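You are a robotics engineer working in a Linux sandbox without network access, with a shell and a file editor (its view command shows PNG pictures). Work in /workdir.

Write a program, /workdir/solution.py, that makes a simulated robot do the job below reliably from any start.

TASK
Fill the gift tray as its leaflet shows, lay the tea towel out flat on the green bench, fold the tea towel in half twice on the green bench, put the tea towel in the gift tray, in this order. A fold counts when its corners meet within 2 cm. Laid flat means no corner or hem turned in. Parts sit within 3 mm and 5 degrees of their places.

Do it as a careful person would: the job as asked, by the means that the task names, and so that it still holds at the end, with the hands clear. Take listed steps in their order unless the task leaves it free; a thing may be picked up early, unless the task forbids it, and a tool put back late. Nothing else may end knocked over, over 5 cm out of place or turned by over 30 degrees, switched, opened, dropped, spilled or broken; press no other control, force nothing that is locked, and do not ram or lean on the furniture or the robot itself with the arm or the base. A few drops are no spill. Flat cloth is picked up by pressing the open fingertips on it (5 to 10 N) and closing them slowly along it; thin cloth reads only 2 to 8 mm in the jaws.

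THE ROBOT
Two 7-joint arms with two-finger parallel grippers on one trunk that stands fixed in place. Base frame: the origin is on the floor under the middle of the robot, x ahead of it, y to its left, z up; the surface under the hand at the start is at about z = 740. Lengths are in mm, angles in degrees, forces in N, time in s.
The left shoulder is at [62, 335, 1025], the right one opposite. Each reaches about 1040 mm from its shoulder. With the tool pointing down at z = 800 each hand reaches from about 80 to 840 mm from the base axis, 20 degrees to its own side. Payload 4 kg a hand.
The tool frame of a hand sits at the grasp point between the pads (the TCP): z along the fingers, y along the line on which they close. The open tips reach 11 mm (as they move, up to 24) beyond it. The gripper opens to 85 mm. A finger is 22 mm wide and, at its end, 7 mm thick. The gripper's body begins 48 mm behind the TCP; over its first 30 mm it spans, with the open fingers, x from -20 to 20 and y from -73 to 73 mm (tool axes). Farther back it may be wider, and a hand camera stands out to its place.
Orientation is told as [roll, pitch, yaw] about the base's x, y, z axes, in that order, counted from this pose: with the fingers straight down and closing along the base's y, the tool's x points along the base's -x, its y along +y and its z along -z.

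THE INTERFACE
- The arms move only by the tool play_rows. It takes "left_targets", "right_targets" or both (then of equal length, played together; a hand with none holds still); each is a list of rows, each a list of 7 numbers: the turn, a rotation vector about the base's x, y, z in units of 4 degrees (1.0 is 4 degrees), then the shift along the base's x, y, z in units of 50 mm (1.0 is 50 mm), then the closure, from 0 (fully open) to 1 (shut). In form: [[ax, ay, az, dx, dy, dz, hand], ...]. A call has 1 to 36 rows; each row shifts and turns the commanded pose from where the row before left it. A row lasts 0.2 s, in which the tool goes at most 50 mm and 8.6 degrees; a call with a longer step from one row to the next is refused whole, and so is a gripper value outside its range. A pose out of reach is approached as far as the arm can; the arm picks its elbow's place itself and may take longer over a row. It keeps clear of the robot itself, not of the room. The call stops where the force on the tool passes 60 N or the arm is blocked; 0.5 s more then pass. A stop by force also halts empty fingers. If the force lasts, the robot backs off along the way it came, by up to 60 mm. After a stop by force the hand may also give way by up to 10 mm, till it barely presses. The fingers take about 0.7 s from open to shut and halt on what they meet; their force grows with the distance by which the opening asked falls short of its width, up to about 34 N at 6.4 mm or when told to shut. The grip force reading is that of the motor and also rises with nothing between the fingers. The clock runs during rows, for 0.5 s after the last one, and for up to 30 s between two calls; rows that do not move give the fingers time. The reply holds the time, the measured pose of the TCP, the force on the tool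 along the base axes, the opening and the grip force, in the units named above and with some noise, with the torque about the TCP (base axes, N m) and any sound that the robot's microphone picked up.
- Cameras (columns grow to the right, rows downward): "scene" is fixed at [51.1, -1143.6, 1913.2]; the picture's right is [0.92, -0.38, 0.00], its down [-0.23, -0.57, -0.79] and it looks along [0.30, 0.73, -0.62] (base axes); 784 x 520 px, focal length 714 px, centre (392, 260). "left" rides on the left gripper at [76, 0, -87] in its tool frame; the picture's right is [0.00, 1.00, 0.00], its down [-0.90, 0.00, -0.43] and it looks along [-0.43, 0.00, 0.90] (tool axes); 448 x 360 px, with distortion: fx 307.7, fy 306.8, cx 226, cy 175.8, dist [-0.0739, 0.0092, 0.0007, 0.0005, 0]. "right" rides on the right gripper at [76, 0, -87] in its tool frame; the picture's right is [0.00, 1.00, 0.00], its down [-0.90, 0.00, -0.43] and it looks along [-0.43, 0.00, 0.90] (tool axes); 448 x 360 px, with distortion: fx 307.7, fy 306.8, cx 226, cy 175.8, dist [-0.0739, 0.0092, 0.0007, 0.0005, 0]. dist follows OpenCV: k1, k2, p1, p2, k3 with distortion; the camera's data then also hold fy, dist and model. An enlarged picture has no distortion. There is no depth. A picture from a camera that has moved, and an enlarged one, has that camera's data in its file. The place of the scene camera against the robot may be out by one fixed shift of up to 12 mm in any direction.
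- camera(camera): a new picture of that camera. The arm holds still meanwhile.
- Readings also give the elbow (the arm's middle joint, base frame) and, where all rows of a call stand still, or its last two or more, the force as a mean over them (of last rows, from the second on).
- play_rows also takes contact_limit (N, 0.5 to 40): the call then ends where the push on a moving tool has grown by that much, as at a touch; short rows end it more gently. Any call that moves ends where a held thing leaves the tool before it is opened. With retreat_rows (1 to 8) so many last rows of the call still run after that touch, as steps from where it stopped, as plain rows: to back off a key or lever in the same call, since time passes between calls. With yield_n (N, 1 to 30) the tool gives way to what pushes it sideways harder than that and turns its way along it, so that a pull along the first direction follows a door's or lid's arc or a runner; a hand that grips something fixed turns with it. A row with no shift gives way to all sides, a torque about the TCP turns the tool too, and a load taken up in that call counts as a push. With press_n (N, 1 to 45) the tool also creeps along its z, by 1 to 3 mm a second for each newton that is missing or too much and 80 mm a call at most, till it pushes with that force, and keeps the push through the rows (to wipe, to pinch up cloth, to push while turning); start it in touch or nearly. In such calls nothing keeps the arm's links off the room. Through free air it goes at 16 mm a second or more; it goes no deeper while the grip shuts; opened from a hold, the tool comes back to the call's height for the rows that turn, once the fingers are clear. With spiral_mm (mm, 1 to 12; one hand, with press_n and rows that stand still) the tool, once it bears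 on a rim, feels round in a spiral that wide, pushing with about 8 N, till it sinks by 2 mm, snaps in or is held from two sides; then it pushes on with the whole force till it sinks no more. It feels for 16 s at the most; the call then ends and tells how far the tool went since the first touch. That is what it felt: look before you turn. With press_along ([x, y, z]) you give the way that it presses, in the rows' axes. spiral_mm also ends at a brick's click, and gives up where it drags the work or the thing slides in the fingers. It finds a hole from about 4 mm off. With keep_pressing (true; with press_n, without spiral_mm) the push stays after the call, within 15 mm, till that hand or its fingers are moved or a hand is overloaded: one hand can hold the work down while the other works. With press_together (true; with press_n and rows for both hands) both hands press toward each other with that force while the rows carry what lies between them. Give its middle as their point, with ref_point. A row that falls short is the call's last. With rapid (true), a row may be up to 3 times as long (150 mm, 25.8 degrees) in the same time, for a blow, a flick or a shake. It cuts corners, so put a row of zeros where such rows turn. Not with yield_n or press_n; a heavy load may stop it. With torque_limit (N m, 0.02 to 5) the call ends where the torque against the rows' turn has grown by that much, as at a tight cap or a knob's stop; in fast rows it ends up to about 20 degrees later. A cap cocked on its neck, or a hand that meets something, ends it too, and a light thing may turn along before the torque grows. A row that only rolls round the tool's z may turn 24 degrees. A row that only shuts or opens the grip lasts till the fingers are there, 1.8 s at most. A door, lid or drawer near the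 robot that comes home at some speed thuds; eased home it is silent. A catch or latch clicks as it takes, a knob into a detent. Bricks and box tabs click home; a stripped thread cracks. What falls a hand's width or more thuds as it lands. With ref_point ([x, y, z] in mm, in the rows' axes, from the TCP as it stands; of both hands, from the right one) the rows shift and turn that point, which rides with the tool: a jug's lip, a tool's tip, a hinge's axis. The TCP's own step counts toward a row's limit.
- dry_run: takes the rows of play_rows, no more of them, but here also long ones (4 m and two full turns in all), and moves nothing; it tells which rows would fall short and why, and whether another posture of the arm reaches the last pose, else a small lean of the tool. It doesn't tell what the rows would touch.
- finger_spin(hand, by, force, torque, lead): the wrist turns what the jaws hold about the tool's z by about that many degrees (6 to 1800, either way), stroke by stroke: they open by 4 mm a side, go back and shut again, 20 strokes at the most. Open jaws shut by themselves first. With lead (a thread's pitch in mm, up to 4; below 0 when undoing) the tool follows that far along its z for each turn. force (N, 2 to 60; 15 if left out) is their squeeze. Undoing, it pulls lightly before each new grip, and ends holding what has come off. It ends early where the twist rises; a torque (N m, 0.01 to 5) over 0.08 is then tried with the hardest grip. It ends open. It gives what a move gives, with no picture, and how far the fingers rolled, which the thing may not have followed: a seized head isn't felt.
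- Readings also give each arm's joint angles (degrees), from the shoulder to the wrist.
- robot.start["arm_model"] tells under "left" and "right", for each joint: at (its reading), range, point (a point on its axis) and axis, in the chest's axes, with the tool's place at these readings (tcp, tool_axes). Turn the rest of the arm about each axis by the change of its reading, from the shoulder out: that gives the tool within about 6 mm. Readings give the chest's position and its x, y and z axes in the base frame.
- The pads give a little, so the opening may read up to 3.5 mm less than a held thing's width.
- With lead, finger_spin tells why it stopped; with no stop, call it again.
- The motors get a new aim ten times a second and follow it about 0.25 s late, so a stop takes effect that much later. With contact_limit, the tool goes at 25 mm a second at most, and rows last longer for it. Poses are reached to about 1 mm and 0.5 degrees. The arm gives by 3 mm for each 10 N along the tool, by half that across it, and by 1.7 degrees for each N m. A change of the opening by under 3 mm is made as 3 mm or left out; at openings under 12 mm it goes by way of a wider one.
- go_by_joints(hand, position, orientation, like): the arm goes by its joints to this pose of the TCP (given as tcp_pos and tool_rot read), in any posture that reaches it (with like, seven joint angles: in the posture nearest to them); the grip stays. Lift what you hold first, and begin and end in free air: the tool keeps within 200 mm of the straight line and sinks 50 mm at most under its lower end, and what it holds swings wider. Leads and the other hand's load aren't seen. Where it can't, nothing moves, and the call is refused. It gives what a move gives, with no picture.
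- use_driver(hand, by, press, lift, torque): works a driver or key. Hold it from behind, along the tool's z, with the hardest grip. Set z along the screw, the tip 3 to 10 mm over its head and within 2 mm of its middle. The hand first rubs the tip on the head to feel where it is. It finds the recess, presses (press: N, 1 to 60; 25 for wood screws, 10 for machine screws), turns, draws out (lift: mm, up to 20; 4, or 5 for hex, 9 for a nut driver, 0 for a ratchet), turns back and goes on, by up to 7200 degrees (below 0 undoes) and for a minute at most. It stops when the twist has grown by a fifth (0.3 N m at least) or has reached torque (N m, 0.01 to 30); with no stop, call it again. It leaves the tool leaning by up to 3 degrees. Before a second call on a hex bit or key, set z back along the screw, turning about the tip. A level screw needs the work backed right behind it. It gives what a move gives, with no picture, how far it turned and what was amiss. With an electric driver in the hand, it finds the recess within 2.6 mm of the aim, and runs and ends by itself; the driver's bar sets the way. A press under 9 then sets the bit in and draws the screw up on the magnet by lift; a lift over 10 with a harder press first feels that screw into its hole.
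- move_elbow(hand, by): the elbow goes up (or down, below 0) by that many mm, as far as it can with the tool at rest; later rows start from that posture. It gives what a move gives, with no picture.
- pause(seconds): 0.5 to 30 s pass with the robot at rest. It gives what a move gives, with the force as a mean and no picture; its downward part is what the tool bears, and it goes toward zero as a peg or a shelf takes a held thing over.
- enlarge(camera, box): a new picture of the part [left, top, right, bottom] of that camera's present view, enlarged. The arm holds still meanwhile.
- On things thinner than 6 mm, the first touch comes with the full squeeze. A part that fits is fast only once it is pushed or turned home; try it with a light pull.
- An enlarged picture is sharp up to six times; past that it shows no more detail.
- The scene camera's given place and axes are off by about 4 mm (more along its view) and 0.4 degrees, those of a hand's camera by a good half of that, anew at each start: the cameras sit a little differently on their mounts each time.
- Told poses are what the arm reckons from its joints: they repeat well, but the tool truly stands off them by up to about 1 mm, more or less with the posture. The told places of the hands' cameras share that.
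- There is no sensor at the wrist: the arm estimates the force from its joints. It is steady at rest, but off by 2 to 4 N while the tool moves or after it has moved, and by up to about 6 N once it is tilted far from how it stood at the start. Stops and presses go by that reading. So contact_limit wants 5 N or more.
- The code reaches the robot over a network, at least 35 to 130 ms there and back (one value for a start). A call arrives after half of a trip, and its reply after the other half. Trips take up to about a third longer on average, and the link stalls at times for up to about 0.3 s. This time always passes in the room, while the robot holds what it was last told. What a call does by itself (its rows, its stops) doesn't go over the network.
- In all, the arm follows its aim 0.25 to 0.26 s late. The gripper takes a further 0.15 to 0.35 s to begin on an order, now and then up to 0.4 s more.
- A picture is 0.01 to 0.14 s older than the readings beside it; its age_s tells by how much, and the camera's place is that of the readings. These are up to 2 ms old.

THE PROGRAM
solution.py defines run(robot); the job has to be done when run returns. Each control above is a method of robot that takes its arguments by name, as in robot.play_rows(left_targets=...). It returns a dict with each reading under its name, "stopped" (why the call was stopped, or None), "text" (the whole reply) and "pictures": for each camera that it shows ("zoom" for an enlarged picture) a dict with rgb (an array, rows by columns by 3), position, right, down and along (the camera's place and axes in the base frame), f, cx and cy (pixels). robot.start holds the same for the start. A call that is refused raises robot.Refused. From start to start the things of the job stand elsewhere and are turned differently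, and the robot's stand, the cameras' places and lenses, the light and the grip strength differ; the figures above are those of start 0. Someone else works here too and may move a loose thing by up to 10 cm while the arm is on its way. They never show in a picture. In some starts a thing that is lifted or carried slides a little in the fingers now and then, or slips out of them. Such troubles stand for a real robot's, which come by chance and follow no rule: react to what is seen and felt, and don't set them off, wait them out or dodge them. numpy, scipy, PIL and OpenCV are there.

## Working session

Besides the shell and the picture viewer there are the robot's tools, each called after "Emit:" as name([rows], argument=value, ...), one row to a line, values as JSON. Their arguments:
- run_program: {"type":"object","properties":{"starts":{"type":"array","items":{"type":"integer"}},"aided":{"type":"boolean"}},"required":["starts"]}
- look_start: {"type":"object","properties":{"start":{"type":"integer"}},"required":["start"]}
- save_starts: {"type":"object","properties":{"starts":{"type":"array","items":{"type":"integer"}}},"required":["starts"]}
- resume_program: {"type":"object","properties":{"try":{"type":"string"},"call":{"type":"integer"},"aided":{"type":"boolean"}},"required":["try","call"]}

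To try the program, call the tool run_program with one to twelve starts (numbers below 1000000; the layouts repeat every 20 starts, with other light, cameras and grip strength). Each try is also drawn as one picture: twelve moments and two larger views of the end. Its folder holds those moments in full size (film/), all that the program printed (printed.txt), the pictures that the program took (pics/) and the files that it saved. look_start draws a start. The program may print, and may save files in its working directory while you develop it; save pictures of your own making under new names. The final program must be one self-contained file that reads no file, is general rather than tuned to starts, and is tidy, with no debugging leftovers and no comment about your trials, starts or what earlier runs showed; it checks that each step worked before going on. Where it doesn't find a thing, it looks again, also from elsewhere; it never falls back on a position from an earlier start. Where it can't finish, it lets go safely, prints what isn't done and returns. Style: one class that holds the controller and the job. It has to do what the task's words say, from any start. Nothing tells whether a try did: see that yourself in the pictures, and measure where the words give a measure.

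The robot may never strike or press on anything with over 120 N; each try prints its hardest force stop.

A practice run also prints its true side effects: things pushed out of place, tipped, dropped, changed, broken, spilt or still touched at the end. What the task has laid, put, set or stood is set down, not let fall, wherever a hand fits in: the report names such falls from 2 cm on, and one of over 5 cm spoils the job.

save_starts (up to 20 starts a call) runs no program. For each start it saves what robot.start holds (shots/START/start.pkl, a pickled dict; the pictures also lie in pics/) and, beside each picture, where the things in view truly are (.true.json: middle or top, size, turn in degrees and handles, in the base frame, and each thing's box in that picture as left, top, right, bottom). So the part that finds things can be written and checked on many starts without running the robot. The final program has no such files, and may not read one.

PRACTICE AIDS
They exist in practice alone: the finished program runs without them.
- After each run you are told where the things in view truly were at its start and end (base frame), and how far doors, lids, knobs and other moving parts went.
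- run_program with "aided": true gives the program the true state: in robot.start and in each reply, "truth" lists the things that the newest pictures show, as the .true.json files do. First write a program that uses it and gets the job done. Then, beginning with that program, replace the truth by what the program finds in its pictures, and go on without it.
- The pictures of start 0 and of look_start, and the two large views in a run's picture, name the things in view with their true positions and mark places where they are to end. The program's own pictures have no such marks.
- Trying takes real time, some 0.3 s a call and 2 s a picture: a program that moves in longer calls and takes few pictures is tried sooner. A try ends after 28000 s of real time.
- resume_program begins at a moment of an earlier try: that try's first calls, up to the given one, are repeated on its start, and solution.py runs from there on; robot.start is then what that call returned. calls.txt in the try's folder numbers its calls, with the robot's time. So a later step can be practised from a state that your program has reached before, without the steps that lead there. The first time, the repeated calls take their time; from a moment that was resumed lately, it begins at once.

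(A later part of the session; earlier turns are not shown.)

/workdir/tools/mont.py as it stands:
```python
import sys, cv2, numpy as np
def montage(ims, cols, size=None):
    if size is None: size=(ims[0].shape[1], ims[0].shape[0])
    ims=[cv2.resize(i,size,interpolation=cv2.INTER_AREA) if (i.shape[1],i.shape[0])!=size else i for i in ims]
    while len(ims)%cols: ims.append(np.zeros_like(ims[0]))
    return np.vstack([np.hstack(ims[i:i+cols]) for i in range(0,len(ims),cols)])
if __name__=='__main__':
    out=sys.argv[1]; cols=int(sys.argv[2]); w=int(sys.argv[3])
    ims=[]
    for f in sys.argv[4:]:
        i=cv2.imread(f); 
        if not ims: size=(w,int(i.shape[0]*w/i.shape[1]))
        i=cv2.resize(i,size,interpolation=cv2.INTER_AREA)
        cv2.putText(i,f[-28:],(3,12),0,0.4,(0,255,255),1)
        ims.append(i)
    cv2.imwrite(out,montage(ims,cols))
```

View /workdir/view/a.png

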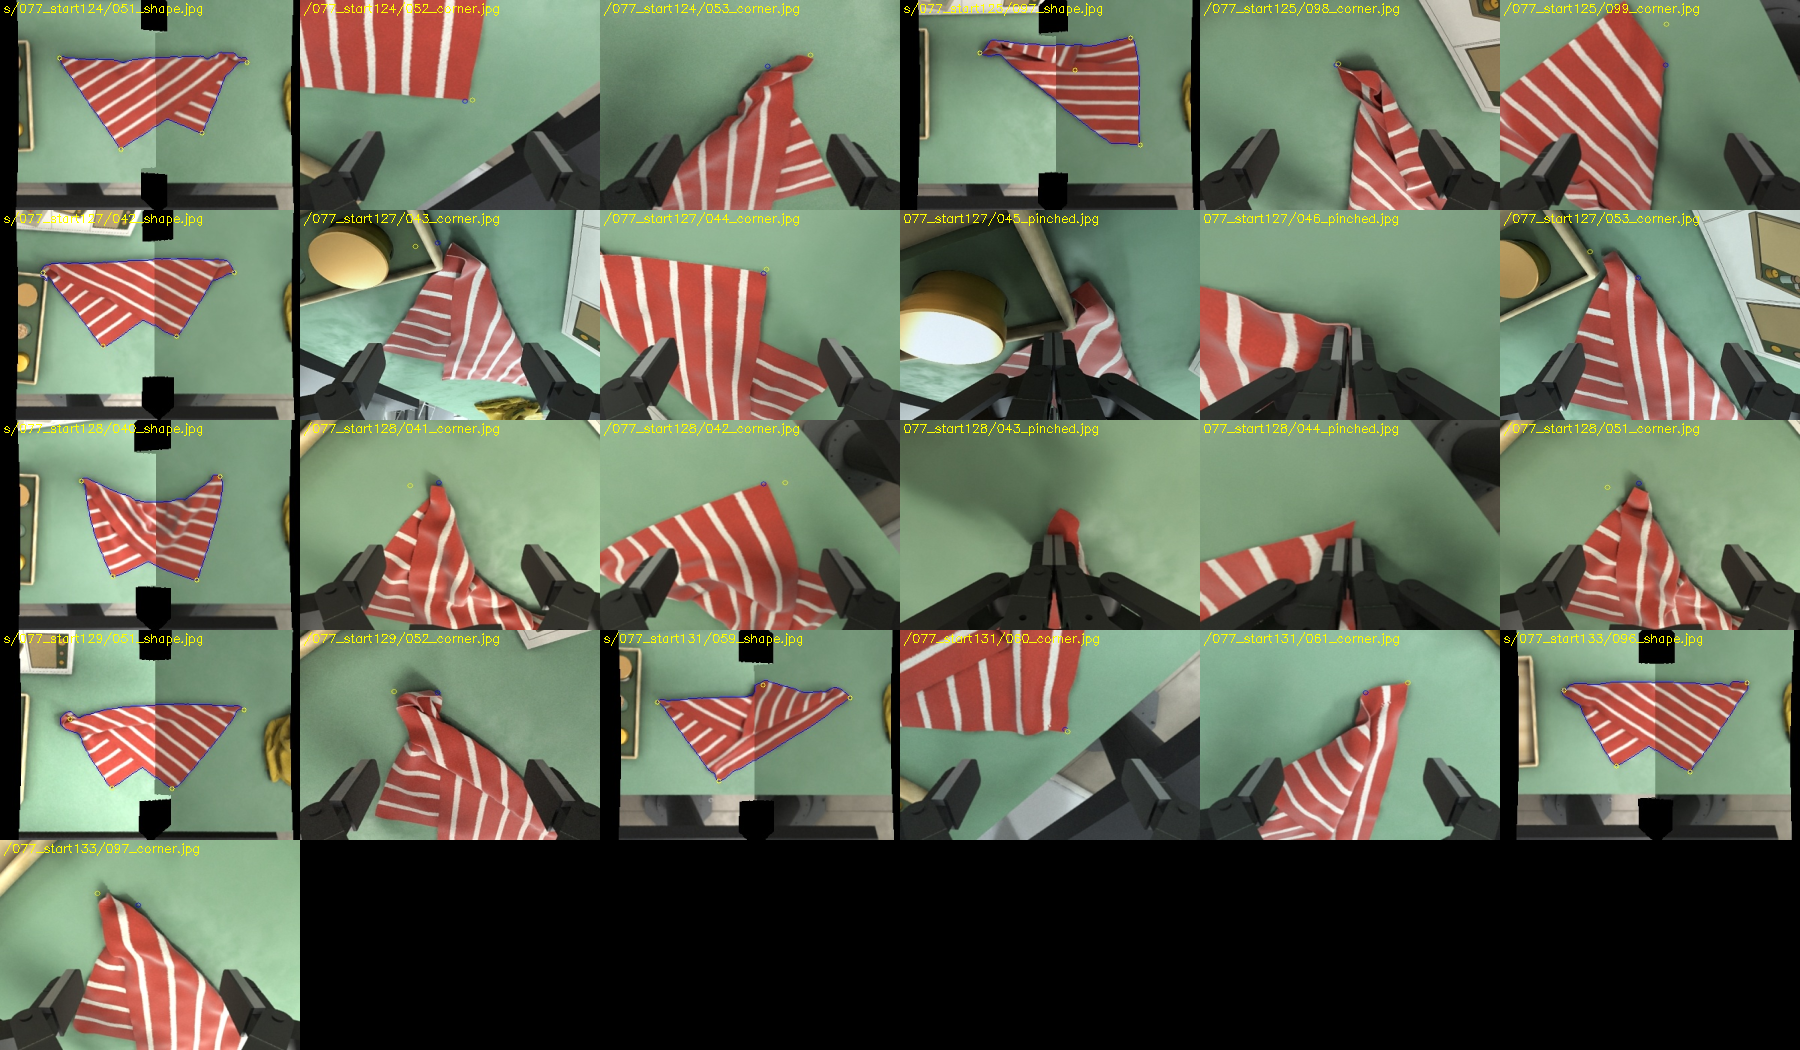

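```bash
cd /workdir && python3 tools/mont.py view/a.png 8 240 $(for s in 125 126 128 130 132 133 134 135; do ls runs/077_start$s/*half.jpg; done) $(for s in 125 126 128 132 134 135; do ls runs/077_start$s/*quarter.jpg; done); for s in 125 126 128 130 132 133 134 135; do echo == $s; grep -e '^# R' runs/077_start$s/log.txt | awk '/folds 0/{p=1} p' | grep -e 'down' -e 'free' -e 'view' -e pinched -e packet | sed -e 's/^# R //' -e 's/open.*d \[/d[/' | cut -c1-200 | head -19; done
```

```text
== 125
pinched 243 [2.0, 2.3] [[593, 49, 741], [327, 57, 741]] TRUE [[296,-353,741],[591,-351,741],[595,50,758],[324,57,741]] d[295,272,411,401,502,488]
down mates [314. 111.] [ 308. -185.] 261 [2.0, 2.3] [[329, 95, 747], [324, -171, 747]] TRUE [[292,-184,746],[317,109,748],[329,101,762],[323,-174,746]] d[294,276,33,20,288,283]
free 265 [40.3, 40.3] [[309, 96, 811], [304, -170, 810]] TRUE [[289,-184,745],[315,109,747],[313,100,755],[321,-173,743]] d[294,273,34,12,285,282]
view TRUE [[289,-184,745],[315,110,746],[309,101,748],[320,-173,743]] d[295,274,33,11,286,283]
pinched 290 [12.9, 3.3] [[489, -156, 741], [306, -144, 743]] TRUE [[303,-144,756],[314,105,746],[309,97,748],[328,-148,763]] d[249,246,26,10,241,254]
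down mates [526. 103.] [307. 112.] 303 [4.0, 3.3] [[501, 69, 755], [322, 78, 758]] TRUE [[319,83,768],[315,112,744],[315,106,751],[344,80,771]] d[38,44,25,9,29,51]
down stroked 307 [22.1, 22.4] [[504, 109, 758], [322, 117, 757]] TRUE [[328,128,747],[314,112,744],[312,107,747],[337,127,751]] d[21,32,10,6,26,28]
down pressed 310 [22.1, 22.4] [[504, 109, 744], [323, 117, 745]] TRUE [[325,128,743],[314,113,741],[312,106,742],[336,128,748]] d[19,33,12,7,26,28]
free 313 [22.1, 22.4] [[504, 109, 803], [322, 117, 804]] TRUE [[324,128,743],[314,113,742],[311,106,745],[335,128,750]] d[18,33,13,8,26,27]
view TRUE [[324,128,743],[314,113,742],[311,106,745],[335,128,750]] d[18,33,13,8,26,27]
pinched 337 [8.2] [[358, 78, 743]] TRUE [[360,119,765],[356,104,741],[356,99,746],[356,117,764]] d[29,25,5,7,28,26]
packet 341 [7.9] [[504, 60, 1017]] TRUE [[517,100,1037],[500,87,1015],[504,81,1021],[511,97,1040]] d[31,26,7,9,28,29]
view TRUE [[608,-102,751],[586,-121,766],[597,-122,761],[611,-98,751]] d[33,30,5,12,25,37]
pinched 364 [4.0] [[604, -117, 741]] TRUE [[609,-116,763],[586,-123,779],[587,-119,775],[612,-112,758]] d[29,31,7,6,25,35]
view TRUE [[446,171,1021],[468,195,748],[524,123,780],[445,174,1016]] d[275,254,6,97,258,270]
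view TRUE [[612,85,741],[459,197,741],[545,178,749],[602,75,765]] d[190,119,28,88,115,189]
pinched 390 [2.3] [[590, 78, 742]] TRUE [[613,91,749],[472,196,741],[556,169,745],[579,71,778]] d[176,106,49,88,97,169]
view TRUE [[446,-478,1009],[450,-456,758],[498,-160,743],[455,-337,753]] d[252,182,292,300,418,119]
pinched 410 [2.3] [[486, -184, 740]] TRUE [[552,-429,742],[439,-451,741],[492,-171,767],[460,-338,744]] d[115,172,129,286,266,115]
== 126
pinched 401 [2.7, 1.9] [[583, 54, 741], [315, 54, 741]] TRUE [[290,-349,744],[584,-341,741],[592,54,755],[300,54,741]] d[294,292,403,395,504,486]
view TRUE [[283,-165,741],[297,131,741],[305,130,747],[296,-151,743]] d[296,281,19,10,296,282]
pinched 433 [13.2, 3.2] [[483, -128, 741], [303, -120, 743]] TRUE [[296,-121,767],[296,123,741],[305,122,747],[308,-121,762]] d[245,243,13,11,244,245]
down mates [508. 129.] [293. 130.] 446 [13.2, 3.2] [[486, 93, 755], [307, 95, 755]] TRUE [[301,106,778],[296,127,741],[305,126,747],[313,104,772]] d[43,34,14,11,37,42]
down stroked 450 [21.9, 22.4] [[486, 134, 758], [307, 135, 757]] TRUE [[300,130,758],[296,127,741],[305,127,743],[319,132,757]] d[18,20,19,9,16,28]
down pressed 453 [21.9, 22.4] [[487, 133, 744], [308, 136, 744]] TRUE [[300,130,743],[296,127,741],[305,127,742],[313,135,742]] d[5,11,14,9,6,19]
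free 456 [21.9, 22.4] [[486, 133, 803], [308, 135, 803]] TRUE [[299,128,758],[295,127,741],[305,127,743],[311,134,750]] d[17,12,16,10,16,20]
view TRUE [[299,128,758],[295,127,741],[305,127,743],[311,134,750]] d[17,12,16,10,16,20]
pinched 480 [4.3] [[340, 86, 743]] TRUE [[357,98,782],[332,111,751],[338,109,768],[340,113,774]] d[42,7,24,18,26,24]
packet 484 [4.1] [[487, 82, 1018]] TRUE [[516,103,1049],[482,106,1030],[495,104,1043],[499,108,1048]] d[39,8,18,18,22,25]
down 495 [4.1] [[429, 380, 754]] TRUE [[448,404,790],[420,404,764],[429,403,780],[431,407,785]] d[38,7,18,18,21,24]
free 497 [40.0] [[415, 379, 819]] TRUE [[413,412,781],[381,407,749],[388,415,768],[399,421,772]] d[46,13,19,22,28,32]
view TRUE [[413,412,781],[381,407,749],[388,415,768],[399,421,772]] d[46,13,19,22,28,32]
view TRUE [[390,416,764],[362,403,746],[374,413,749],[382,417,758]] d[36,13,10,16,22,27]
== 128
pinched 367 [1.6, 2.4] [[583, 46, 741], [316, 52, 741]] TRUE [[588,-353,745],[297,-350,741],[306,52,752],[590,47,753]] d[291,284,400,402,494,494]
down mates [333. 118.] [ 340. -178.] 385 [1.6, 2.4] [[348, 103, 748], [354, -163, 747]] TRUE [[339,119,741],[339,-174,745],[354,-171,759],[348,111,760]] d[293,282,22,21,291,286]
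free 389 [40.4, 40.4] [[330, 102, 811], [335, -164, 811]] TRUE [[332,117,741],[339,-173,748],[342,-167,760],[332,112,751]] d[290,279,11,14,285,285]
view TRUE [[332,117,741],[339,-173,747],[338,-169,755],[332,112,749]] d[290,281,9,9,286,285]
pinched 414 [3.2, 2.8] [[529, -131, 741], [348, -132, 743]] TRUE [[332,115,741],[352,-133,769],[344,-133,776],[334,110,754]] d[250,244,14,11,251,244]
down mates [544. 121.] [330. 117.] 427 [3.2, 2.8] [[522, 86, 755], [345, 82, 755]] TRUE [[327,118,741],[349,93,779],[341,96,784],[328,116,749]] d[51,42,8,10,50,43]
down stroked 431 [22.4, 22.0] [[522, 125, 757], [344, 122, 757]] TRUE [[327,117,741],[341,130,772],[344,132,773],[329,116,749]] d[36,33,8,4,39,29]
down pressed 434 [22.4, 22.0] [[521, 125, 744], [344, 122, 752]] TRUE [[327,117,741],[337,131,767],[340,133,768],[329,117,749]] d[31,27,8,4,34,24]
free 437 [22.4, 22.0] [[521, 126, 805], [343, 122, 812]] TRUE [[327,117,741],[334,137,747],[330,139,741],[329,117,748]] d[22,23,7,7,22,21]
view TRUE [[327,117,741],[334,137,747],[330,139,741],[329,117,748]] d[22,23,7,7,22,21]
pinched 461 [13.6] [[376, 89, 742]] TRUE [[367,116,741],[359,121,773],[367,134,746],[369,115,747]] d[33,19,6,31,19,28]
packet 465 [12.4] [[523, 93, 1017]] TRUE [[517,122,1017],[518,123,1051],[516,140,1028],[519,120,1024]] d[34,21,8,29,21,27]
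view TRUE [[586,-107,763],[627,-106,747],[610,-93,752],[601,-117,756]] d[44,26,19,22,30,30]
pinched 488 [6.0] [[585, -215, 745]] TRUE [[615,-122,759],[637,-133,748],[623,-127,762],[620,-140,756]] d[27,15,19,21,10,20]
view TRUE [[403,144,970],[461,174,906],[429,186,926],[397,123,957]] d[91,77,25,40,66,96]
view TRUE [[477,-132,767],[498,-92,741],[469,-93,744],[479,-151,770]] d[52,64,19,29,46,68]
== 130
pinched 273 [1.6, 2.4] [[596, 68, 742], [328, 91, 741]] TRUE [[575,-339,741],[285,-310,741],[324,91,755],[603,68,753]] d[291,280,408,403,498,494]
down mates [338. 117.] [ 344. -177.] 291 [1.6, 2.4] [[353, 103, 746], [359, -162, 747]] TRUE [[338,116,741],[348,-179,741],[359,-166,762],[352,109,759]] d[295,275,24,27,284,289]
free 295 [40.4, 40.4] [[334, 102, 810], [339, -163, 810]] TRUE [[332,113,741],[348,-179,741],[347,-169,757],[335,110,747]] d[292,279,7,19,283,289]
view TRUE [[331,113,741],[348,-179,741],[341,-170,752],[334,111,746]] d[292,281,6,16,283,290]
pinched 319 [5.6, 11.2] [[525, -132, 742], [351, -133, 742]] TRUE [[334,108,741],[348,-139,742],[340,-140,768],[336,106,747]] d[247,247,7,27,250,245]
view TRUE [[393,12,741],[544,-231,741],[464,-117,744],[395,13,747]] d[286,147,6,139,147,286]
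view TRUE [[393,12,741],[544,-231,741],[464,-117,744],[395,13,747]] d[286,147,6,139,147,286]
view TRUE [[393,12,741],[544,-231,741],[464,-117,744],[395,13,747]] d[286,147,6,139,147,286]
pinched 360 [10.8] [[421, 3, 742]] TRUE [[398,14,742],[531,-226,741],[460,-104,744],[416,1,767]] d[274,116,33,141,133,256]
view TRUE [[492,33,741],[383,-96,741],[535,245,759],[448,183,1017]] d[169,279,317,374,217,398]
pinched 373 [4.0] [[365, -90, 741]] TRUE [[495,32,741],[376,-82,741],[511,240,750],[448,184,1017]] d[165,280,319,349,209,390]
view TRUE [[414,-275,744],[548,-355,750],[337,-48,750],[600,66,741]] d[156,287,388,373,240,424]
pinched 398 [2.4, 3.2] [[361, -60, 742], [568, -364, 742]] TRUE [[410,-273,744],[553,-349,760],[355,-53,756],[585,74,741]] d[163,263,389,356,227,425]
view TRUE [[367,-377,745],[568,-326,764],[560,64,761],[330,54,749]] d[208,231,433,390,482,449]
pinched 423 [3.2, 2.0] [[351, 28, 741], [384, -351, 741]] TRUE [[385,-365,744],[562,-328,764],[547,66,761],[346,47,756]] d[182,202,414,394,461,433]
view TRUE [[585,-352,741],[325,-280,762],[383,125,749],[669,61,743]] d[271,293,421,409,518,485]
view TRUE [[585,-352,741],[311,-288,758],[382,126,746],[670,61,743]] d[282,295,422,420,519,501]
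pinched 462 [2.4, 2.4] [[397, 97, 742], [327, -278, 743]] TRUE [[568,-354,741],[326,-278,765],[398,109,759],[651,67,743]] d[255,257,429,394,494,474]
view TRUE [[320,-357,741],[605,-333,741],[607,73,749],[316,72,741]] d[286,291,429,406,517,498]
== 132
pinched 330 [3.2, 2.3] [[581, 60, 743], [314, 73, 741]] TRUE [[593,-331,741],[303,-326,744],[311,73,756],[582,62,760]] d[290,271,394,399,493,478]
down mates [326. 115.] [ 343. -175.] 348 [2.3, 2.3] [[342, 101, 748], [356, -160, 747]] TRUE [[323,120,744],[345,-175,741],[356,-160,763],[342,102,765]] d[296,262,34,29,283,278]
free 352 [40.5, 40.5] [[323, 101, 811], [337, -161, 811]] TRUE [[317,117,745],[345,-175,741],[351,-162,760],[331,105,760]] d[293,268,24,24,281,281]
view TRUE [[317,117,745],[344,-175,741],[343,-170,755],[326,106,758]] d[293,277,19,15,288,282]
pinched 376 [6.4, 8.5] [[528, -122, 743], [351, -130, 742]] TRUE [[333,114,746],[344,-133,744],[347,-134,766],[342,103,758]] d[247,237,19,22,249,236]
down mates [549. 160.] [337. 111.] 389 [6.0, 4.4] [[534, 120, 756], [360, 81, 756]] TRUE [[344,101,747],[353,80,759],[360,92,776],[351,93,754]] d[26,24,13,22,34,14]
down stroked 393 [22.1, 21.6] [[526, 159, 757], [351, 120, 758]] TRUE [[344,97,744],[348,111,766],[343,129,784],[347,93,748]] d[26,51,6,26,51,25]
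down pressed 396 [22.1, 21.6] [[526, 159, 747], [351, 120, 746]] TRUE [[344,95,741],[352,116,770],[344,130,772],[347,91,742]] d[37,49,5,16,47,38]
free 399 [22.1, 21.6] [[525, 158, 806], [352, 119, 807]] TRUE [[344,95,743],[337,147,753],[331,151,741],[346,90,744]] d[53,63,5,14,58,58]
view TRUE [[344,95,743],[337,147,753],[331,151,741],[346,90,744]] d[53,63,5,14,58,58]
pinched 423 [8.5] [[389, 118, 744]] TRUE [[389,106,752],[353,144,752],[353,150,741],[390,105,757]] d[52,60,5,13,58,54]
packet 427 [7.6] [[524, 174, 1016]] TRUE [[528,164,1025],[496,203,1037],[488,203,1022],[531,163,1030]] d[52,59,6,17,56,54]
down 436 [7.1] [[321, 454, 754]] TRUE [[318,443,763],[301,493,770],[297,494,753],[317,440,768]] d[53,60,6,17,56,55]
free 438 [40.5] [[307, 456, 819]] TRUE [[286,450,765],[270,491,750],[272,495,745],[286,440,766]] d[46,61,10,7,51,56]
view TRUE [[286,450,765],[270,491,750],[272,495,745],[286,440,766]] d[46,61,10,7,51,56]
view TRUE [[277,441,759],[263,493,749],[263,496,745],[278,437,760]] d[55,63,4,5,58,59]
== 133
pinched 367 [1.6, 2.3] [[583, 65, 741], [316, 76, 741]] TRUE [[592,-337,741],[297,-325,741],[310,76,755],[591,64,750]] d[295,281,401,401,500,488]
down mates [327.  91.] [ 353. -203.] 385 [1.6, 2.3] [[344, 78, 747], [367, -188, 747]] TRUE [[322,95,743],[355,-200,747],[367,-192,762],[343,86,756]] d[297,279,26,21,291,286]
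free 389 [40.4, 40.0] [[324, 77, 811], [348, -190, 811]] TRUE [[322,94,742],[355,-198,750],[348,-189,757],[329,86,756]] d[294,276,18,13,285,285]
view TRUE [[321,94,742],[355,-199,749],[342,-191,753],[328,86,756]] d[295,277,18,16,286,286]
pinched 413 [3.6] [[343, 80, 742]] TRUE [[325,98,754],[339,-177,745],[325,-168,751],[332,88,770]] d[276,257,20,18,266,266]
view TRUE [[445,-477,1014],[450,-479,770],[463,-486,773],[445,-463,1030]] d[244,259,21,15,242,261]
view TRUE [[542,-424,757],[444,-470,741],[495,-458,742],[549,-407,777]] d[109,82,27,52,60,128]
pinched 439 [13.7] [[458, -450, 747]] TRUE [[582,-416,745],[444,-468,746],[474,-444,740],[586,-397,764]] d[147,124,27,39,112,160]
view TRUE [[441,-473,913],[438,-376,741],[433,-367,757],[459,-483,941]] d[197,219,35,19,189,228]
pinched 456 [10.0] [[457, -376, 751]] TRUE [[547,-393,741],[446,-389,741],[432,-349,741],[547,-286,741]] d[101,131,107,42,123,144]
view TRUE [[433,219,906],[433,129,967],[426,175,994],[412,249,952]] d[109,86,59,54,99,123]
view TRUE [[509,-51,742],[531,-149,743],[541,-103,758],[528,-18,741]] d[100,88,38,49,63,131]
view TRUE [[509,-51,742],[531,-149,743],[541,-103,758],[528,-18,741]] d[100,88,38,49,63,131]
view TRUE [[509,-51,742],[531,-149,743],[541,-103,758],[528,-18,741]] d[100,88,38,49,63,131]
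pinched 496 [3.6] [[510, -212, 740]] TRUE [[509,-51,741],[524,-143,742],[540,-103,756],[528,-18,741]] d[93,87,38,45,62,125]
view TRUE [[467,-464,743],[412,-439,881],[436,-451,858],[449,-487,746]] d[151,118,29,35,120,148]
view TRUE [[452,-241,741],[508,-124,761],[514,-145,741],[388,-287,741]] d[131,190,79,30,114,203]
pinched 520 [2.9] [[394, -260, 742]] TRUE [[457,-243,741],[507,-123,754],[513,-146,741],[374,-274,742]] d[131,189,89,27,112,202]
view TRUE [[547,-9,741],[477,55,741],[447,149,825],[445,162,999]] d[95,174,326,130,205,281]
== 134
pinched 307 [2.0, 2.3] [[597, 60, 741], [331, 78, 741]] TRUE [[587,-341,741],[296,-323,741],[317,80,746],[607,60,748]] d[292,291,402,404,500,493]
down mates [318.  81.] [ 337. -215.] 325 [1.6, 2.3] [[334, 68, 748], [351, -199, 747]] TRUE [[319,79,741],[341,-213,748],[352,-211,752],[333,77,755]] d[293,289,20,12,292,290]
free 329 [40.0, 40.9] [[314, 67, 810], [332, -201, 810]] TRUE [[316,79,741],[340,-213,748],[344,-202,763],[317,76,752]] d[293,280,11,19,283,290]
view TRUE [[316,79,741],[340,-213,748],[338,-210,755],[315,76,750]] d[293,287,10,8,290,290]
pinched 353 [7.9, 3.2] [[524, -159, 741], [345, -169, 742]] TRUE [[315,75,741],[352,-170,760],[336,-171,776],[316,72,750]] d[249,245,10,23,249,245]
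down mates [529.  98.] [313.  76.] 366 [5.2, 3.2] [[510, 61, 756], [332, 42, 755]] TRUE [[318,83,741],[338,50,772],[321,56,785],[316,82,746]] d[49,47,5,22,52,47]
down stroked 370 [22.3, 22.3] [[506, 100, 756], [328, 82, 757]] TRUE [[318,84,741],[342,95,770],[338,94,779],[316,82,745]] d[39,42,5,10,44,38]
down pressed 373 [22.3, 22.3] [[506, 100, 744], [328, 82, 748]] TRUE [[318,84,741],[341,94,760],[338,94,770],[316,82,745]] d[31,35,5,10,37,32]
free 376 [22.3, 22.3] [[505, 100, 804], [327, 82, 808]] TRUE [[318,84,741],[332,103,743],[323,113,741],[316,82,745]] d[24,32,5,14,29,26]
view TRUE [[318,84,741],[332,103,743],[323,113,741],[316,82,745]] d[24,32,5,14,29,26]
pinched 400 [7.9] [[366, 60, 743]] TRUE [[353,73,741],[362,81,782],[359,96,758],[363,75,748]] d[43,24,12,28,29,35]
packet 404 [7.2] [[514, 59, 1016]] TRUE [[496,70,997],[527,78,1055],[513,94,1034],[513,74,1022]] d[66,23,30,30,47,36]
down 413 [7.2] [[433, 358, 755]] TRUE [[415,364,758],[434,378,795],[427,394,771],[430,373,760]] d[44,24,18,30,35,36]
free 415 [40.3] [[418, 357, 820]] TRUE [[391,371,745],[392,393,752],[388,396,745],[393,373,746]] d[23,24,3,9,25,21]
view TRUE [[391,371,745],[392,393,752],[388,396,745],[393,373,746]] d[23,24,3,9,25,21]
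view TRUE [[373,382,745],[371,408,746],[373,414,745],[374,384,746]] d[26,30,2,6,32,24]
== 135
pinched 307 [2.9, 2.5] [[609, 53, 741], [346, 70, 744]] TRUE [[291,-320,741],[583,-334,749],[621,53,741],[340,70,740]] d[292,282,393,389,498,472]
down mates [316.  73.] [ 332. -221.] 325 [2.1, 2.5] [[333, 59, 747], [346, -205, 747]] TRUE [[320,-227,742],[311,70,741],[332,70,747],[346,-210,744]] d[297,280,31,22,297,282]
free 329 [40.5, 40.5] [[313, 58, 810], [328, -207, 810]] TRUE [[312,-222,743],[310,71,741],[312,65,759],[330,-199,743]] d[293,265,29,19,287,271]
view TRUE [[312,-222,743],[311,71,741],[308,65,758],[330,-199,742]] d[293,265,29,18,287,271]
pinched 353 [6.8, 7.2] [[504, -183, 741], [326, -177, 742]] TRUE [[313,-181,742],[318,70,741],[315,64,757],[336,-176,758]] d[251,241,28,17,245,247]
down mates [525.  72.] [307.  77.] 366 [6.5, 4.4] [[499, 38, 755], [323, 42, 754]] TRUE [[310,41,754],[315,69,741],[314,64,754],[334,50,768]] d[31,28,29,14,23,38]
down stroked 370 [22.4, 22.4] [[501, 77, 756], [324, 81, 757]] TRUE [[311,61,758],[316,75,741],[311,72,742],[326,74,744]] d[23,15,24,6,19,10]
down pressed 373 [22.4, 22.8] [[500, 77, 744], [324, 82, 745]] TRUE [[311,67,745],[316,78,740],[312,74,741],[327,77,743]] d[13,15,19,6,8,11]
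free 376 [22.4, 22.4] [[500, 78, 804], [324, 82, 804]] TRUE [[314,79,768],[316,77,741],[311,74,742],[326,76,746]] d[27,16,25,6,27,11]
view TRUE [[314,79,768],[316,77,741],[311,74,742],[326,76,746]] d[27,16,25,6,27,11]
pinched 400 [7.6] [[355, 44, 743]] TRUE [[342,61,762],[328,65,741],[352,68,743],[355,74,765]] d[26,23,19,24,23,37]
packet 404 [6.8] [[502, 37, 1016]] TRUE [[498,52,1039],[465,33,868],[501,62,1015],[511,67,1037]] d[175,25,20,154,26,178]
down 413 [6.8] [[391, 286, 754]] TRUE [[377,299,774],[496,302,745],[383,310,752],[387,316,775]] d[123,24,20,113,25,114]
free 415 [40.1] [[376, 283, 819]] TRUE [[333,299,762],[496,302,745],[343,301,745],[346,304,757]] d[164,13,15,153,20,150]
view TRUE [[333,299,762],[496,302,745],[343,301,745],[346,304,757]] d[164,13,15,153,20,150]
view TRUE [[322,309,753],[496,302,745],[343,300,745],[332,310,751]] d[174,16,10,153,24,164]ls: cannot access 'runs/077_start126/*half.jpg': No such file or directory
```

View /workdir/view/a.png

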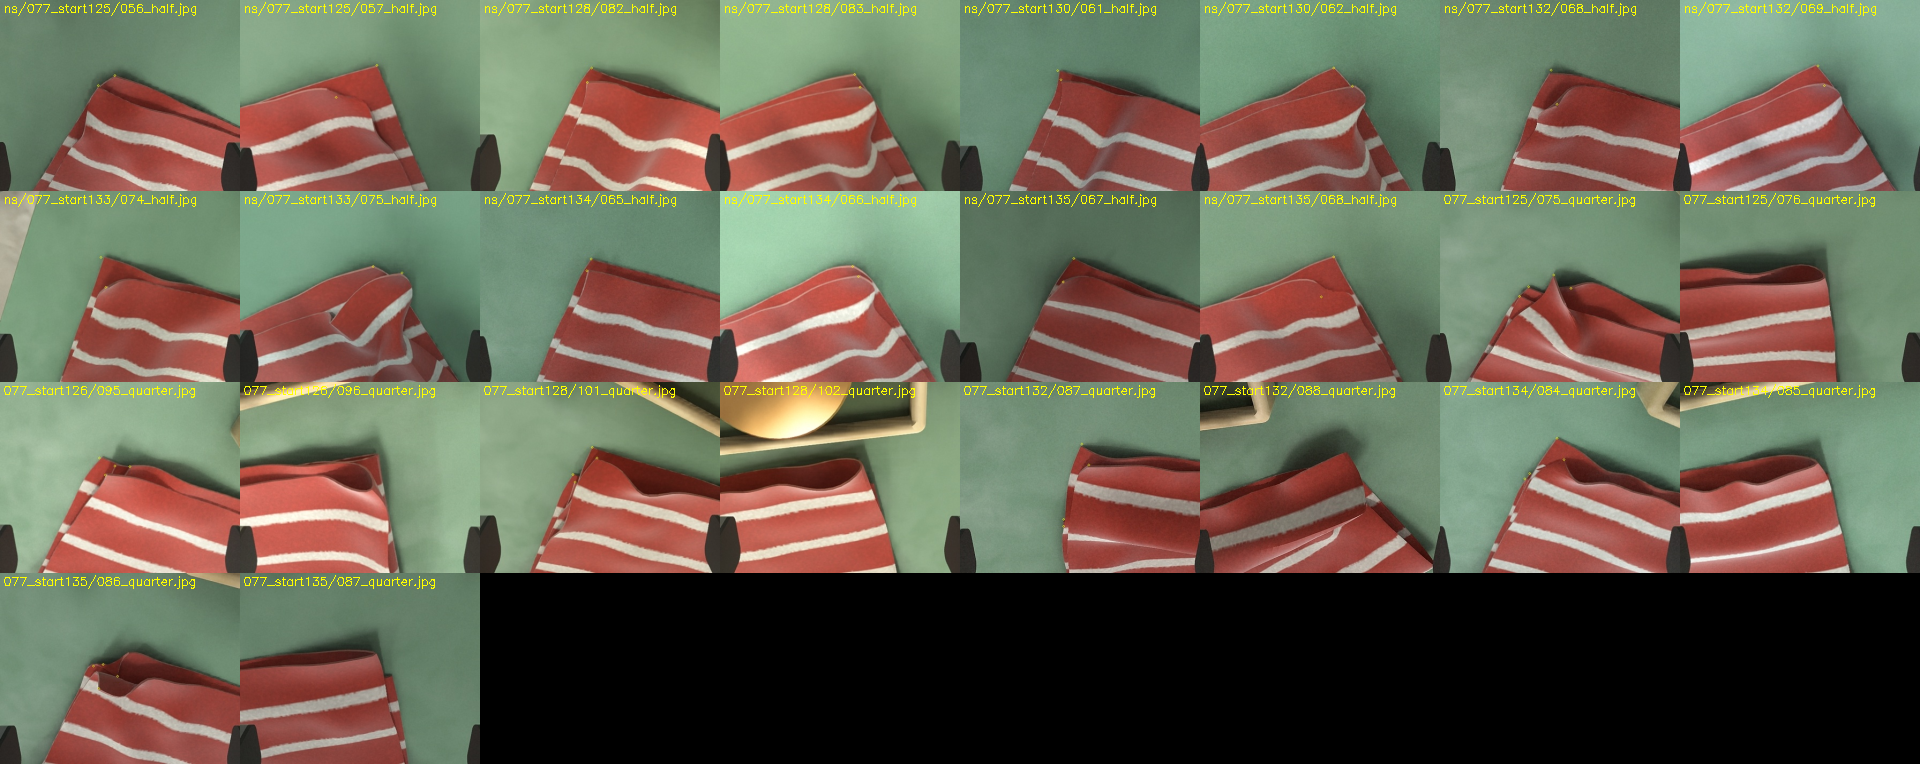

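```bash
cd /workdir && ls -la old/ && grep -n 'def ' old/70_ridge.py | sed -n 1,60p && awk '/def fold_/,/def lies_in_tray/' old/70_ridge.py | head -90; ls runs | awk -F_ '{print $1}' | uniq -c | tr '\n' ' '
```

```text
total 96
drwxr-xr-x  2 agent agent  4096 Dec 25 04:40 .
drwxr-xr-x 12 agent agent  4096 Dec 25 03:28 ..
-rw-r--r--  1 agent agent  8263 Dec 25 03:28 60_ridge.py
-rw-r--r--  1 agent agent 24818 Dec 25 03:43 70_arc.py
-rw-r--r--  1 agent agent 22403 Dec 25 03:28 70_ridge.py
-rw-r--r--  1 agent agent 24498 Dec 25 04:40 70_zlay.py
4:    def corner_grip(self, corner, inward, depth=INSET, width=64.0, turn=0.0):
8:    def tip_grip(self, shape, tip):
12:    def hem_grips(self, first, second, inward):
18:    def ridge_grip(self, point, inward, turn):
22:    def grip_attitude(self, hand, grip):
35:    def pinch(self, grips, shape):
41:        def poses(height):
56:    def gather(self, grips):
76:    def holds_cloth(self, hand):
79:    def check_hold(self, hands):
83:    def carry(self, goals, **options):
93:    def bar(self):
98:    def sweep(self, middle, height, facing=None, span=None, lean=(0.0, 0.0), step=20.0, **options):
116:    def draw_away(self, drop, near, lean):
127:    def draw_toward(self, drop):
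137:    def let_go(self, hands, way, width, steps):
143:    def stroke_off(self, hands, way):
148:    def lift_off(self, way):
152:    def brush_off(self, way):
157:    def iron(self, hand, point):
165:    def free_hands(self):
177:    def park(self, hand):
183:    def pack_towel(self):
204:    def spread_out(self, shape):
231:    def take_diagonal(self, shape):
259:    def trail(self, hand):
278:    def stretch(self, span, drop):
286:    def fold(self, shape, size):
302:    def fold_first(self, shape):
305:    def fold_second(self, shape):
308:    def put_in_tray(self, shape):
324:        def on_arc(foot, outward, angle, floor):
346:    def lies_in_tray(self):
360:    def run(self):
    def fold_first(self, shape):
        self.fold(shape, LENGTH)

    def fold_second(self, shape):
        self.fold(shape, WIDTH)

    def put_in_tray(self, shape):
        """Takes the packet across the corner in which all four lie, and lays it down in the free room like a card."""
        self.steps.append("tray")
        corner, inward = shape.corners[3], self.unit(shape.left + shape.ahead)
        if self.style % 2:
            corner, inward = shape.corners[1], -inward
        along = self.direction(self.tray[2] + 90.0)
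        along *= np.sign(along[0])
        across = self.leftward(along)
        turn = self.wrap(self.heading(across - along) - self.heading(inward))
        self.park("right")
        self.pinch({"left": self.corner_grip(corner, inward, 29.0, FULL_OPENING, turn - 70.0)}, shape)
        length, yaw = np.hypot(LENGTH, WIDTH) / 2 - 29.0, self.upright("left")[0] + turn
        end = self.tray_point(COMPARTMENT[0]) + (LENGTH / 4 - 18.0) * along - (WIDTH / 4 - 24.0) * across
        way, held = self.unit(LENGTH * along - WIDTH * across), self.tip("left")[:2]

        def on_arc(foot, outward, angle, floor):
            return self.at(foot + (length - 10.0) * np.cos(np.radians(angle)) * outward, floor + (length - 10.0) * np.sin(np.radians(angle)))

        foot = held + length * inward
        for angle in (30.0, 65.0):
            self.carry({"left": (on_arc(foot, -inward, angle, BENCH), None)}, step=22.0)
        self.carry({"left": (self.at(held + 0.7 * length * inward, BENCH + length + 105.0), None)}, step=25.0)
        self.debug_held('packet', ['left'])  #DBG
        foot, lean = end - length * way, 8.0 * along - 22.0 * across
        self.carry({"left": (self.at(foot + 100.0 * way, BENCH + length + 105.0), self.leaning(yaw, lean))}, step=25.0)
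        self.raise_elbow()
        self.carry({"left": (self.at(foot + 25.0 * way, BENCH + length + 45.0), None)}, step=20.0, still=3)
        for angle, share in ((84.0, 1.0), (60.0, 1.0), (35.0, 0.6), (15.0, 0.2)):
            self.carry({"left": (on_arc(foot, way, angle, BENCH + TRAY_FLOOR), self.leaning(yaw, share * lean))}, step=18.0)
            if angle > 80: self.debug_held('landing', ['left'])  #DBG
        self.carry({"left": (self.at(end, BENCH + TRAY_FLOOR + 6.0), (yaw, 0.0, 0.0))}, step=12.0, still=1)
        self.debug_held('down', ['left'])  #DBG
        self.let_go(["left"], way, 32.0, [(0, 0, 1.0), (0, 1, 1.0), (0, 2, 1.0), (0, 3, 1.0), (0, 12, 1.0), (0, 35, 1.0), (0, 70, 1.0)])
        self.debug_held('free', ['left'])  #DBG
        self.iron("left", end + 10.0 * way)
        return self.lies_in_tray()

    def lies_in_tray(self):
      1 002       1 003       2 004       8 005       2 006       4 007      10 008       1 009       1 010       1 011       1 012       1 013       1 014       1 015       1 016       1 017       1 018       1 019       1 020       1 021       1 022       1 023       1 024       1 025       1 026       1 027       1 028       1 029       1 030       1 031       1 032       1 033       1 034       1 035       1 036       1 037       1 038       1 039       1 040       1 041       1 042       1 043       1 044       1 045       1 046       1 047       1 048       1 049       1 050       1 051       1 052       1 053       6 054       1 055       1 056       1 057       1 058       1 059      12 060       1 061      12 062       1 063       1 064       1 065       1 066       1 067       1 068       1 069       1 070       1 071       1 072       1 073       1 074       1 075       1 076      12 077 
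```

```bash
cd /workdir && sed -n '18,21p;116,163p;278,301p' old/70_ridge.py; for d in runs/060_* runs/062_*; do echo "== $d $(grep -h -e '^# R style' $d/log.txt)"; grep -e '^# R' $d/log.txt | awk '/folds 0/{p=1} p' | grep -e view -e pinched -e STATE| sed -e 's/^# R //' -e 's/TRUE.*open.*d \[/d[/' -e 's/\[\[.*\]\]//' | cut -c1-60 | head -8 | tr '\n' '|'; echo; done 2>/dev/null | grep -B1 pinched | grep -v '^--' | cut -c1-420
```

```text
    def ridge_grip(self, point, inward, turn):
        """A grip on top of the cloth near its edge, which raises a ridge that runs inward."""
        return Grip(point, -inward, 16.0 * inward, self.leftward(inward), 66.0, 0.0, False, turn)

    def draw_away(self, drop, near, lean):
        """Lets hanging cloth down in front of the bench and draws it up over the edge, till its hem lies at x = near."""
        y, end = self.spot[1], near + drop
        self.sweep((self.front - 40.0, y), BENCH + drop + 30.0, 0.0, lean=(25.0, 0.0), step=25.0, still=2)
        self.sweep((self.front - 40.0, y), BENCH + drop - 40.0, 0.0, lean=(25.0, 0.0))
        self.debug_held('edge', HANDS)  #DBG
        self.sweep((self.front + 0.4 * drop, y), BENCH + 0.45 * drop, lean=(20.0, 0.0))
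        self.sweep((end - 35.0, y), BENCH + 28.0, lean=(lean, 0.0))
        self.sweep((end, y), BENCH + 7.0, lean=(lean, 0.0), step=12.0, still=1)
        self.debug_held('down', HANDS)  #DBG

    def draw_toward(self, drop):
        """Lays hanging cloth out toward the robot; it comes down on a shallow line, so that its hem trails."""
        y, end = self.spot[1], self.spot[0] - WIDTH / 2 + 22.0
        start = min(self.back - 25.0, end + drop + 60.0)
        self.sweep((start, y), BENCH + drop + 20.0, 0.0, step=25.0, still=3)
        self.sweep((start - 0.4 * drop, y), BENCH + 0.83 * drop + 10.0, step=30.0)
        self.sweep((end + 35.0, y), BENCH + 28.0, step=24.0)
        self.sweep((end, y), BENCH + 7.0, step=12.0, still=1)
        self.debug_held('down', HANDS)  #DBG

    def let_go(self, hands, way, width, steps):
        """Opens and draws the fingers off; a step is (how far onward, how far up, the share of the lean that is left)."""
        self.closure.update(dict.fromkeys(hands, 1.0 - width / FULL_OPENING))
        self.play({hand: [self.pose(self.tip(hand) + self.at(on * way, up), self.leaning(self.upright(hand)[0], share * self.upright(hand)[1]))
                          for on, up, share in steps] for hand in hands})

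    def stroke_off(self, hands, way):
        """Lets go of a ridge and strokes it over, so that it falls onward."""
        self.let_go(hands, way, 14.0, [(0, 1, 1.0), (0, 2, 1.0), (0, 3, 1.0), (0, 4, 1.0)])
        self.let_go(hands, way, 20.0, [(6, 3, 0.95), (14, 7, 0.85), (24, 13, 0.75), (35, 23, 0.65), (45, 40, 0.5), (45, 65, 0.35)])

    def lift_off(self, way):
        """Lets go of a hem where it lies."""
        self.let_go(HANDS, way, 38.0, [(0, 0, 1.0), (0, 1, 1.0), (0, 2, 1.0), (0, 3, 1.0), (4, 10, 1.0), (12, 25, 1.0), (20, 45, 1.0), (20, 70, 1.0)])

    def brush_off(self, way):
        """Lets go of a hem that was turned over, and brushes its edge onward with the hind fingers."""
        self.let_go(HANDS, way, 40.0, [(0, -1, 1.0), (0, -1, 1.0), (0, -1, 1.0), (0, -1, 1.0)])
        self.let_go(HANDS, way, 34.0, [(8, -3, 1.0), (18, -3, 1.0), (28, -3, 1.0), (39, -3, 1.0), (39, 12, 1.0), (30, 50, 1.0)])

    def iron(self, hand, point):
        """Presses a curled corner flat with the shut fingertips."""
        self.closure[hand] = 1.0
        for height, step in ((60.0, 45.0), (16.0, 15.0)):
            self.move({hand: self.pose(self.at(point, BENCH + height), (self.upright(hand)[0], 0.0, 0.0))}, step=step, still=1)
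        self.play({hand: []}, still=5, press_n=10)
        self.shift(hand, 60.0 * UP, step=20.0)
    def stretch(self, span, drop):
        """Lifts the towel by the two points in the hands and pulls them apart."""
        middle, _, length = self.bar()
        self.sweep(middle, 900.0, span=min(length, span) - 15.0, step=30.0)
        self.sweep((420.0, self.spot[1]), BENCH + drop + 60.0, 0.0, step=30.0)
        self.sweep((420.0, self.spot[1]), BENCH + drop + 60.0, 0.0, span, step=5.0, contact_limit=6)
        self.debug_held(f'stretched {self.bar()[2]:.0f}', HANDS)  #DBG

    def fold(self, shape, size):
        """Raises the line between the left and the right half to a ridge, lets both hang and lays them down together.

        The ridge ends on the far side, and what was the far side ends on the left.
        """
        self.steps.append("fold")
        (a, b, c, d), turn = self.squared(shape), 110.0 - self.heading(shape.ahead)
        self.pinch({"left": self.ridge_grip((b + c) / 2, -shape.ahead, turn), "right": self.ridge_grip((a + d) / 2, shape.ahead, turn)}, shape)
        middle, _, span = self.bar()
        drop = size / 2 - 22.0
        self.sweep(middle, BENCH + drop + 40.0, span=span, step=18.0)
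        self.sweep((380.0, self.spot[1]), BENCH + drop + 40.0, 0.0, span, step=22.0)
        self.debug_held('hang', HANDS)  #DBG
        self.draw_away(drop, self.spot[0] - WIDTH / 2 + 40.0, 28.0)
        self.stroke_off(HANDS, AHEAD)

== runs/060_start101 # R style 1
STATE 265 381 folds 0 ['diagonal', 'hem', 'hem']|pinched 274 [2.3, 2.3]  d[292,294,386,388,491,479]|view d[292,295,7,12,301,286]|STATE 290 424 folds 1 ['hem', 'hem', 'fold']|pinched 300 [2.0, 5.2]  d[288,291,8,12,298,281]|view d[47,54,14,23,68,33]|pinched 325 [6.4]  d[48,54,13,22,67,34]|view d[34,128,27,82,115,55]|
== runs/060_start106 # R style 1
STATE 412 661 folds 0 ['hem', 'trouble', 'hem']|pinched 421 [2.9, 2.6]  d[287,288,381,378,482,471]|view d[296,289,20,10,301,284]|STATE 437 705 folds 1 ['trouble', 'hem', 'fold']|pinched 446 [3.5, 6.1]  d[286,279,21,11,294,272]|view d[33,28,25,5,37,25]|pinched 471 [4.8]  d[34,29,24,5,38,25]|view d[102,103,29,22,120,87]|
== runs/060_start107 # R style 0
STATE 313 455 folds 0 ['trouble', 'hem', 'hem']|pinched 322 [2.4, 2.4]  d[293,290,388,385,491,477]|view d[297,293,12,10,305,285]|STATE 338 501 folds 1 ['hem', 'hem', 'fold']|pinched 347 [4.0, 3.6]  d[244,249,12,18,261,232]|view d[111,62,30,24,87,86]|pinched 372 [7.2]  d[112,62,32,24,88,86]|view d[130,171,6,47,175,126]|
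== runs/060_start111 # R style 2
STATE 400 545 folds 0 ['diagonal', 'hem', 'hem']|pinched 410 [2.4, 2.9]  d[295,281,372,370,476,463]|view d[295,279,19,14,294,280]|
== runs/062_start112 # R style 5
STATE 361 564 folds 0 ['diagonal', 'hem', 'hem']|pinched 370 [2.4, 2.4]  d[287,297,366,361,471,461]|view d[295,295,12,9,303,287]|STATE 386 606 folds 1 ['hem', 'hem', 'fold']|pinched 396 [4.4, 13.9]  d[241,246,11,13,253,234]|view d[54,158,120,226,172,148]|pinched 421 [5.1]  d[44,159,113,216,173,131]|view d[32,112,71,125,120,101]|
== runs/062_start114 # R style 4
STATE 303 431 folds 0 ['diagonal', 'hem', 'hem']|pinched 312 [12.8, 2.8]  d[292,290,358,370,477,455]|view d[290,292,9,29,287,294]|STATE 328 475 folds 1 ['hem', 'hem', 'fold']|pinched 338 [3.2, 14.0]  d[241,239,9,26,236,244]|view d[38,47,158,184,204,140]|pinched 363 [3.5]  d[38,19,155,134,155,135]|view d[101,226,332,215,243,263]|
== runs/062_start116 # R style 0
STATE 250 332 folds 0 ['diagonal', 'hem', 'hem']|pinched 259 [2.3, 2.7]  d[295,292,349,368,472,454]|view d[296,292,24,20,316,272]|STATE 275 374 folds -1 ['hem', 'hem', 'fold']|pinched 285 [3.1]  d[275,264,28,17,292,247]|view d[200,216,355,330,447,181]|pinched 300 [2.7]  d[201,216,354,327,449,178]|view d[290,222,404,421,509,216]|
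== runs/062_start117 # R style 1
STATE 424 715 folds 0 ['trouble', 'diagonal', 'hem']|pinched 434 [2.9, 2.4]  d[294,293,367,366,480,458]|view d[290,292,22,26,313,269]|STATE 450 772 folds -1 ['diagonal', 'hem', 'fold']|pinched 459 [3.3]  d[271,276,26,25,293,254]|view d[254,268,26,27,259,263]|pinched 474 [3.5]  d[253,268,26,31,258,262]|view d[149,156,51,38,185,124]|
== runs/062_start119 # R style 3
STATE 445 669 folds 0 ['hem', 'hem', 'hem']|pinched 454 [3.2, 2.8]  d[290,281,345,371,477,438]|view d[293,282,35,4,293,282]|STATE 470 715 folds 1 ['hem', 'hem', 'fold']|pinched 479 [3.6, 12.0]  d[245,230,35,9,240,234]|view d[125,24,120,128,140,119]|STATE 495 756 folds 2 ['hem', 'fold', 'fold']|pinched 504 [12.8]  d[128,27,120,119,142,111]|
== runs/062_start120 # R style 0
STATE 230 296 folds 0 ['diagonal', 'hem']|pinched 239 [2.7, 3.5]  d[297,296,368,367,481,464]|view d[298,295,14,10,308,285]|STATE 255 345 folds -1 ['diagonal', 'hem', 'fold']|pinched 264 [2.4]  d[271,272,21,11,281,262]|view d[272,280,20,63,273,278]|pinched 280 [4.3]  d[272,280,20,53,274,277]|view d[175,214,34,61,221,175]|
== runs/062_start121 # R style 5
STATE 257 336 folds 0 ['diagonal', 'hem', 'hem']|pinched 266 [2.7, 2.4]  d[289,284,343,363,468,440]|view d[293,285,27,9,287,291]|STATE 282 377 folds 1 ['hem', 'hem', 'fold']|pinched 291 [3.6, 12.3]  d[244,232,27,11,236,240]|view d[115,24,118,121,135,120]|STATE 307 418 folds 2 ['hem', 'fold', 'fold']|pinched 316 [5.7]  d[116,43,109,119,148,105]|
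== runs/062_start122 # R style 4
STATE 256 332 folds 0 ['diagonal', 'hem', 'hem']|pinched 266 [2.8, 2.4]  d[296,294,365,370,474,468]|view d[295,294,21,29,313,276]|STATE 282 393 folds -1 ['hem', 'hem', 'fold']|pinched 291 [2.4]  d[269,277,18,31,289,257]|view d[259,263,21,17,263,260]|pinched 306 [3.2]  d[258,263,21,30,263,259]|view d[113,123,22,42,127,114]|
== runs/062_start123 # R style 2
STATE 428 666 folds 0 ['diagonal', 'hem', 'hem']|pinched 439 [2.3, 3.2]  d[293,290,350,359,465,452]|view d[297,288,17,6,303,282]|STATE 455 724 folds -1 ['hem', 'hem', 'fold']|pinched 464 [3.2]  d[272,258,33,7,279,251]|view d[269,271,33,31,269,268]|pinched 479 [8.5]  d[268,270,33,32,268,266]|view d[135,113,30,100,112,127]|
```

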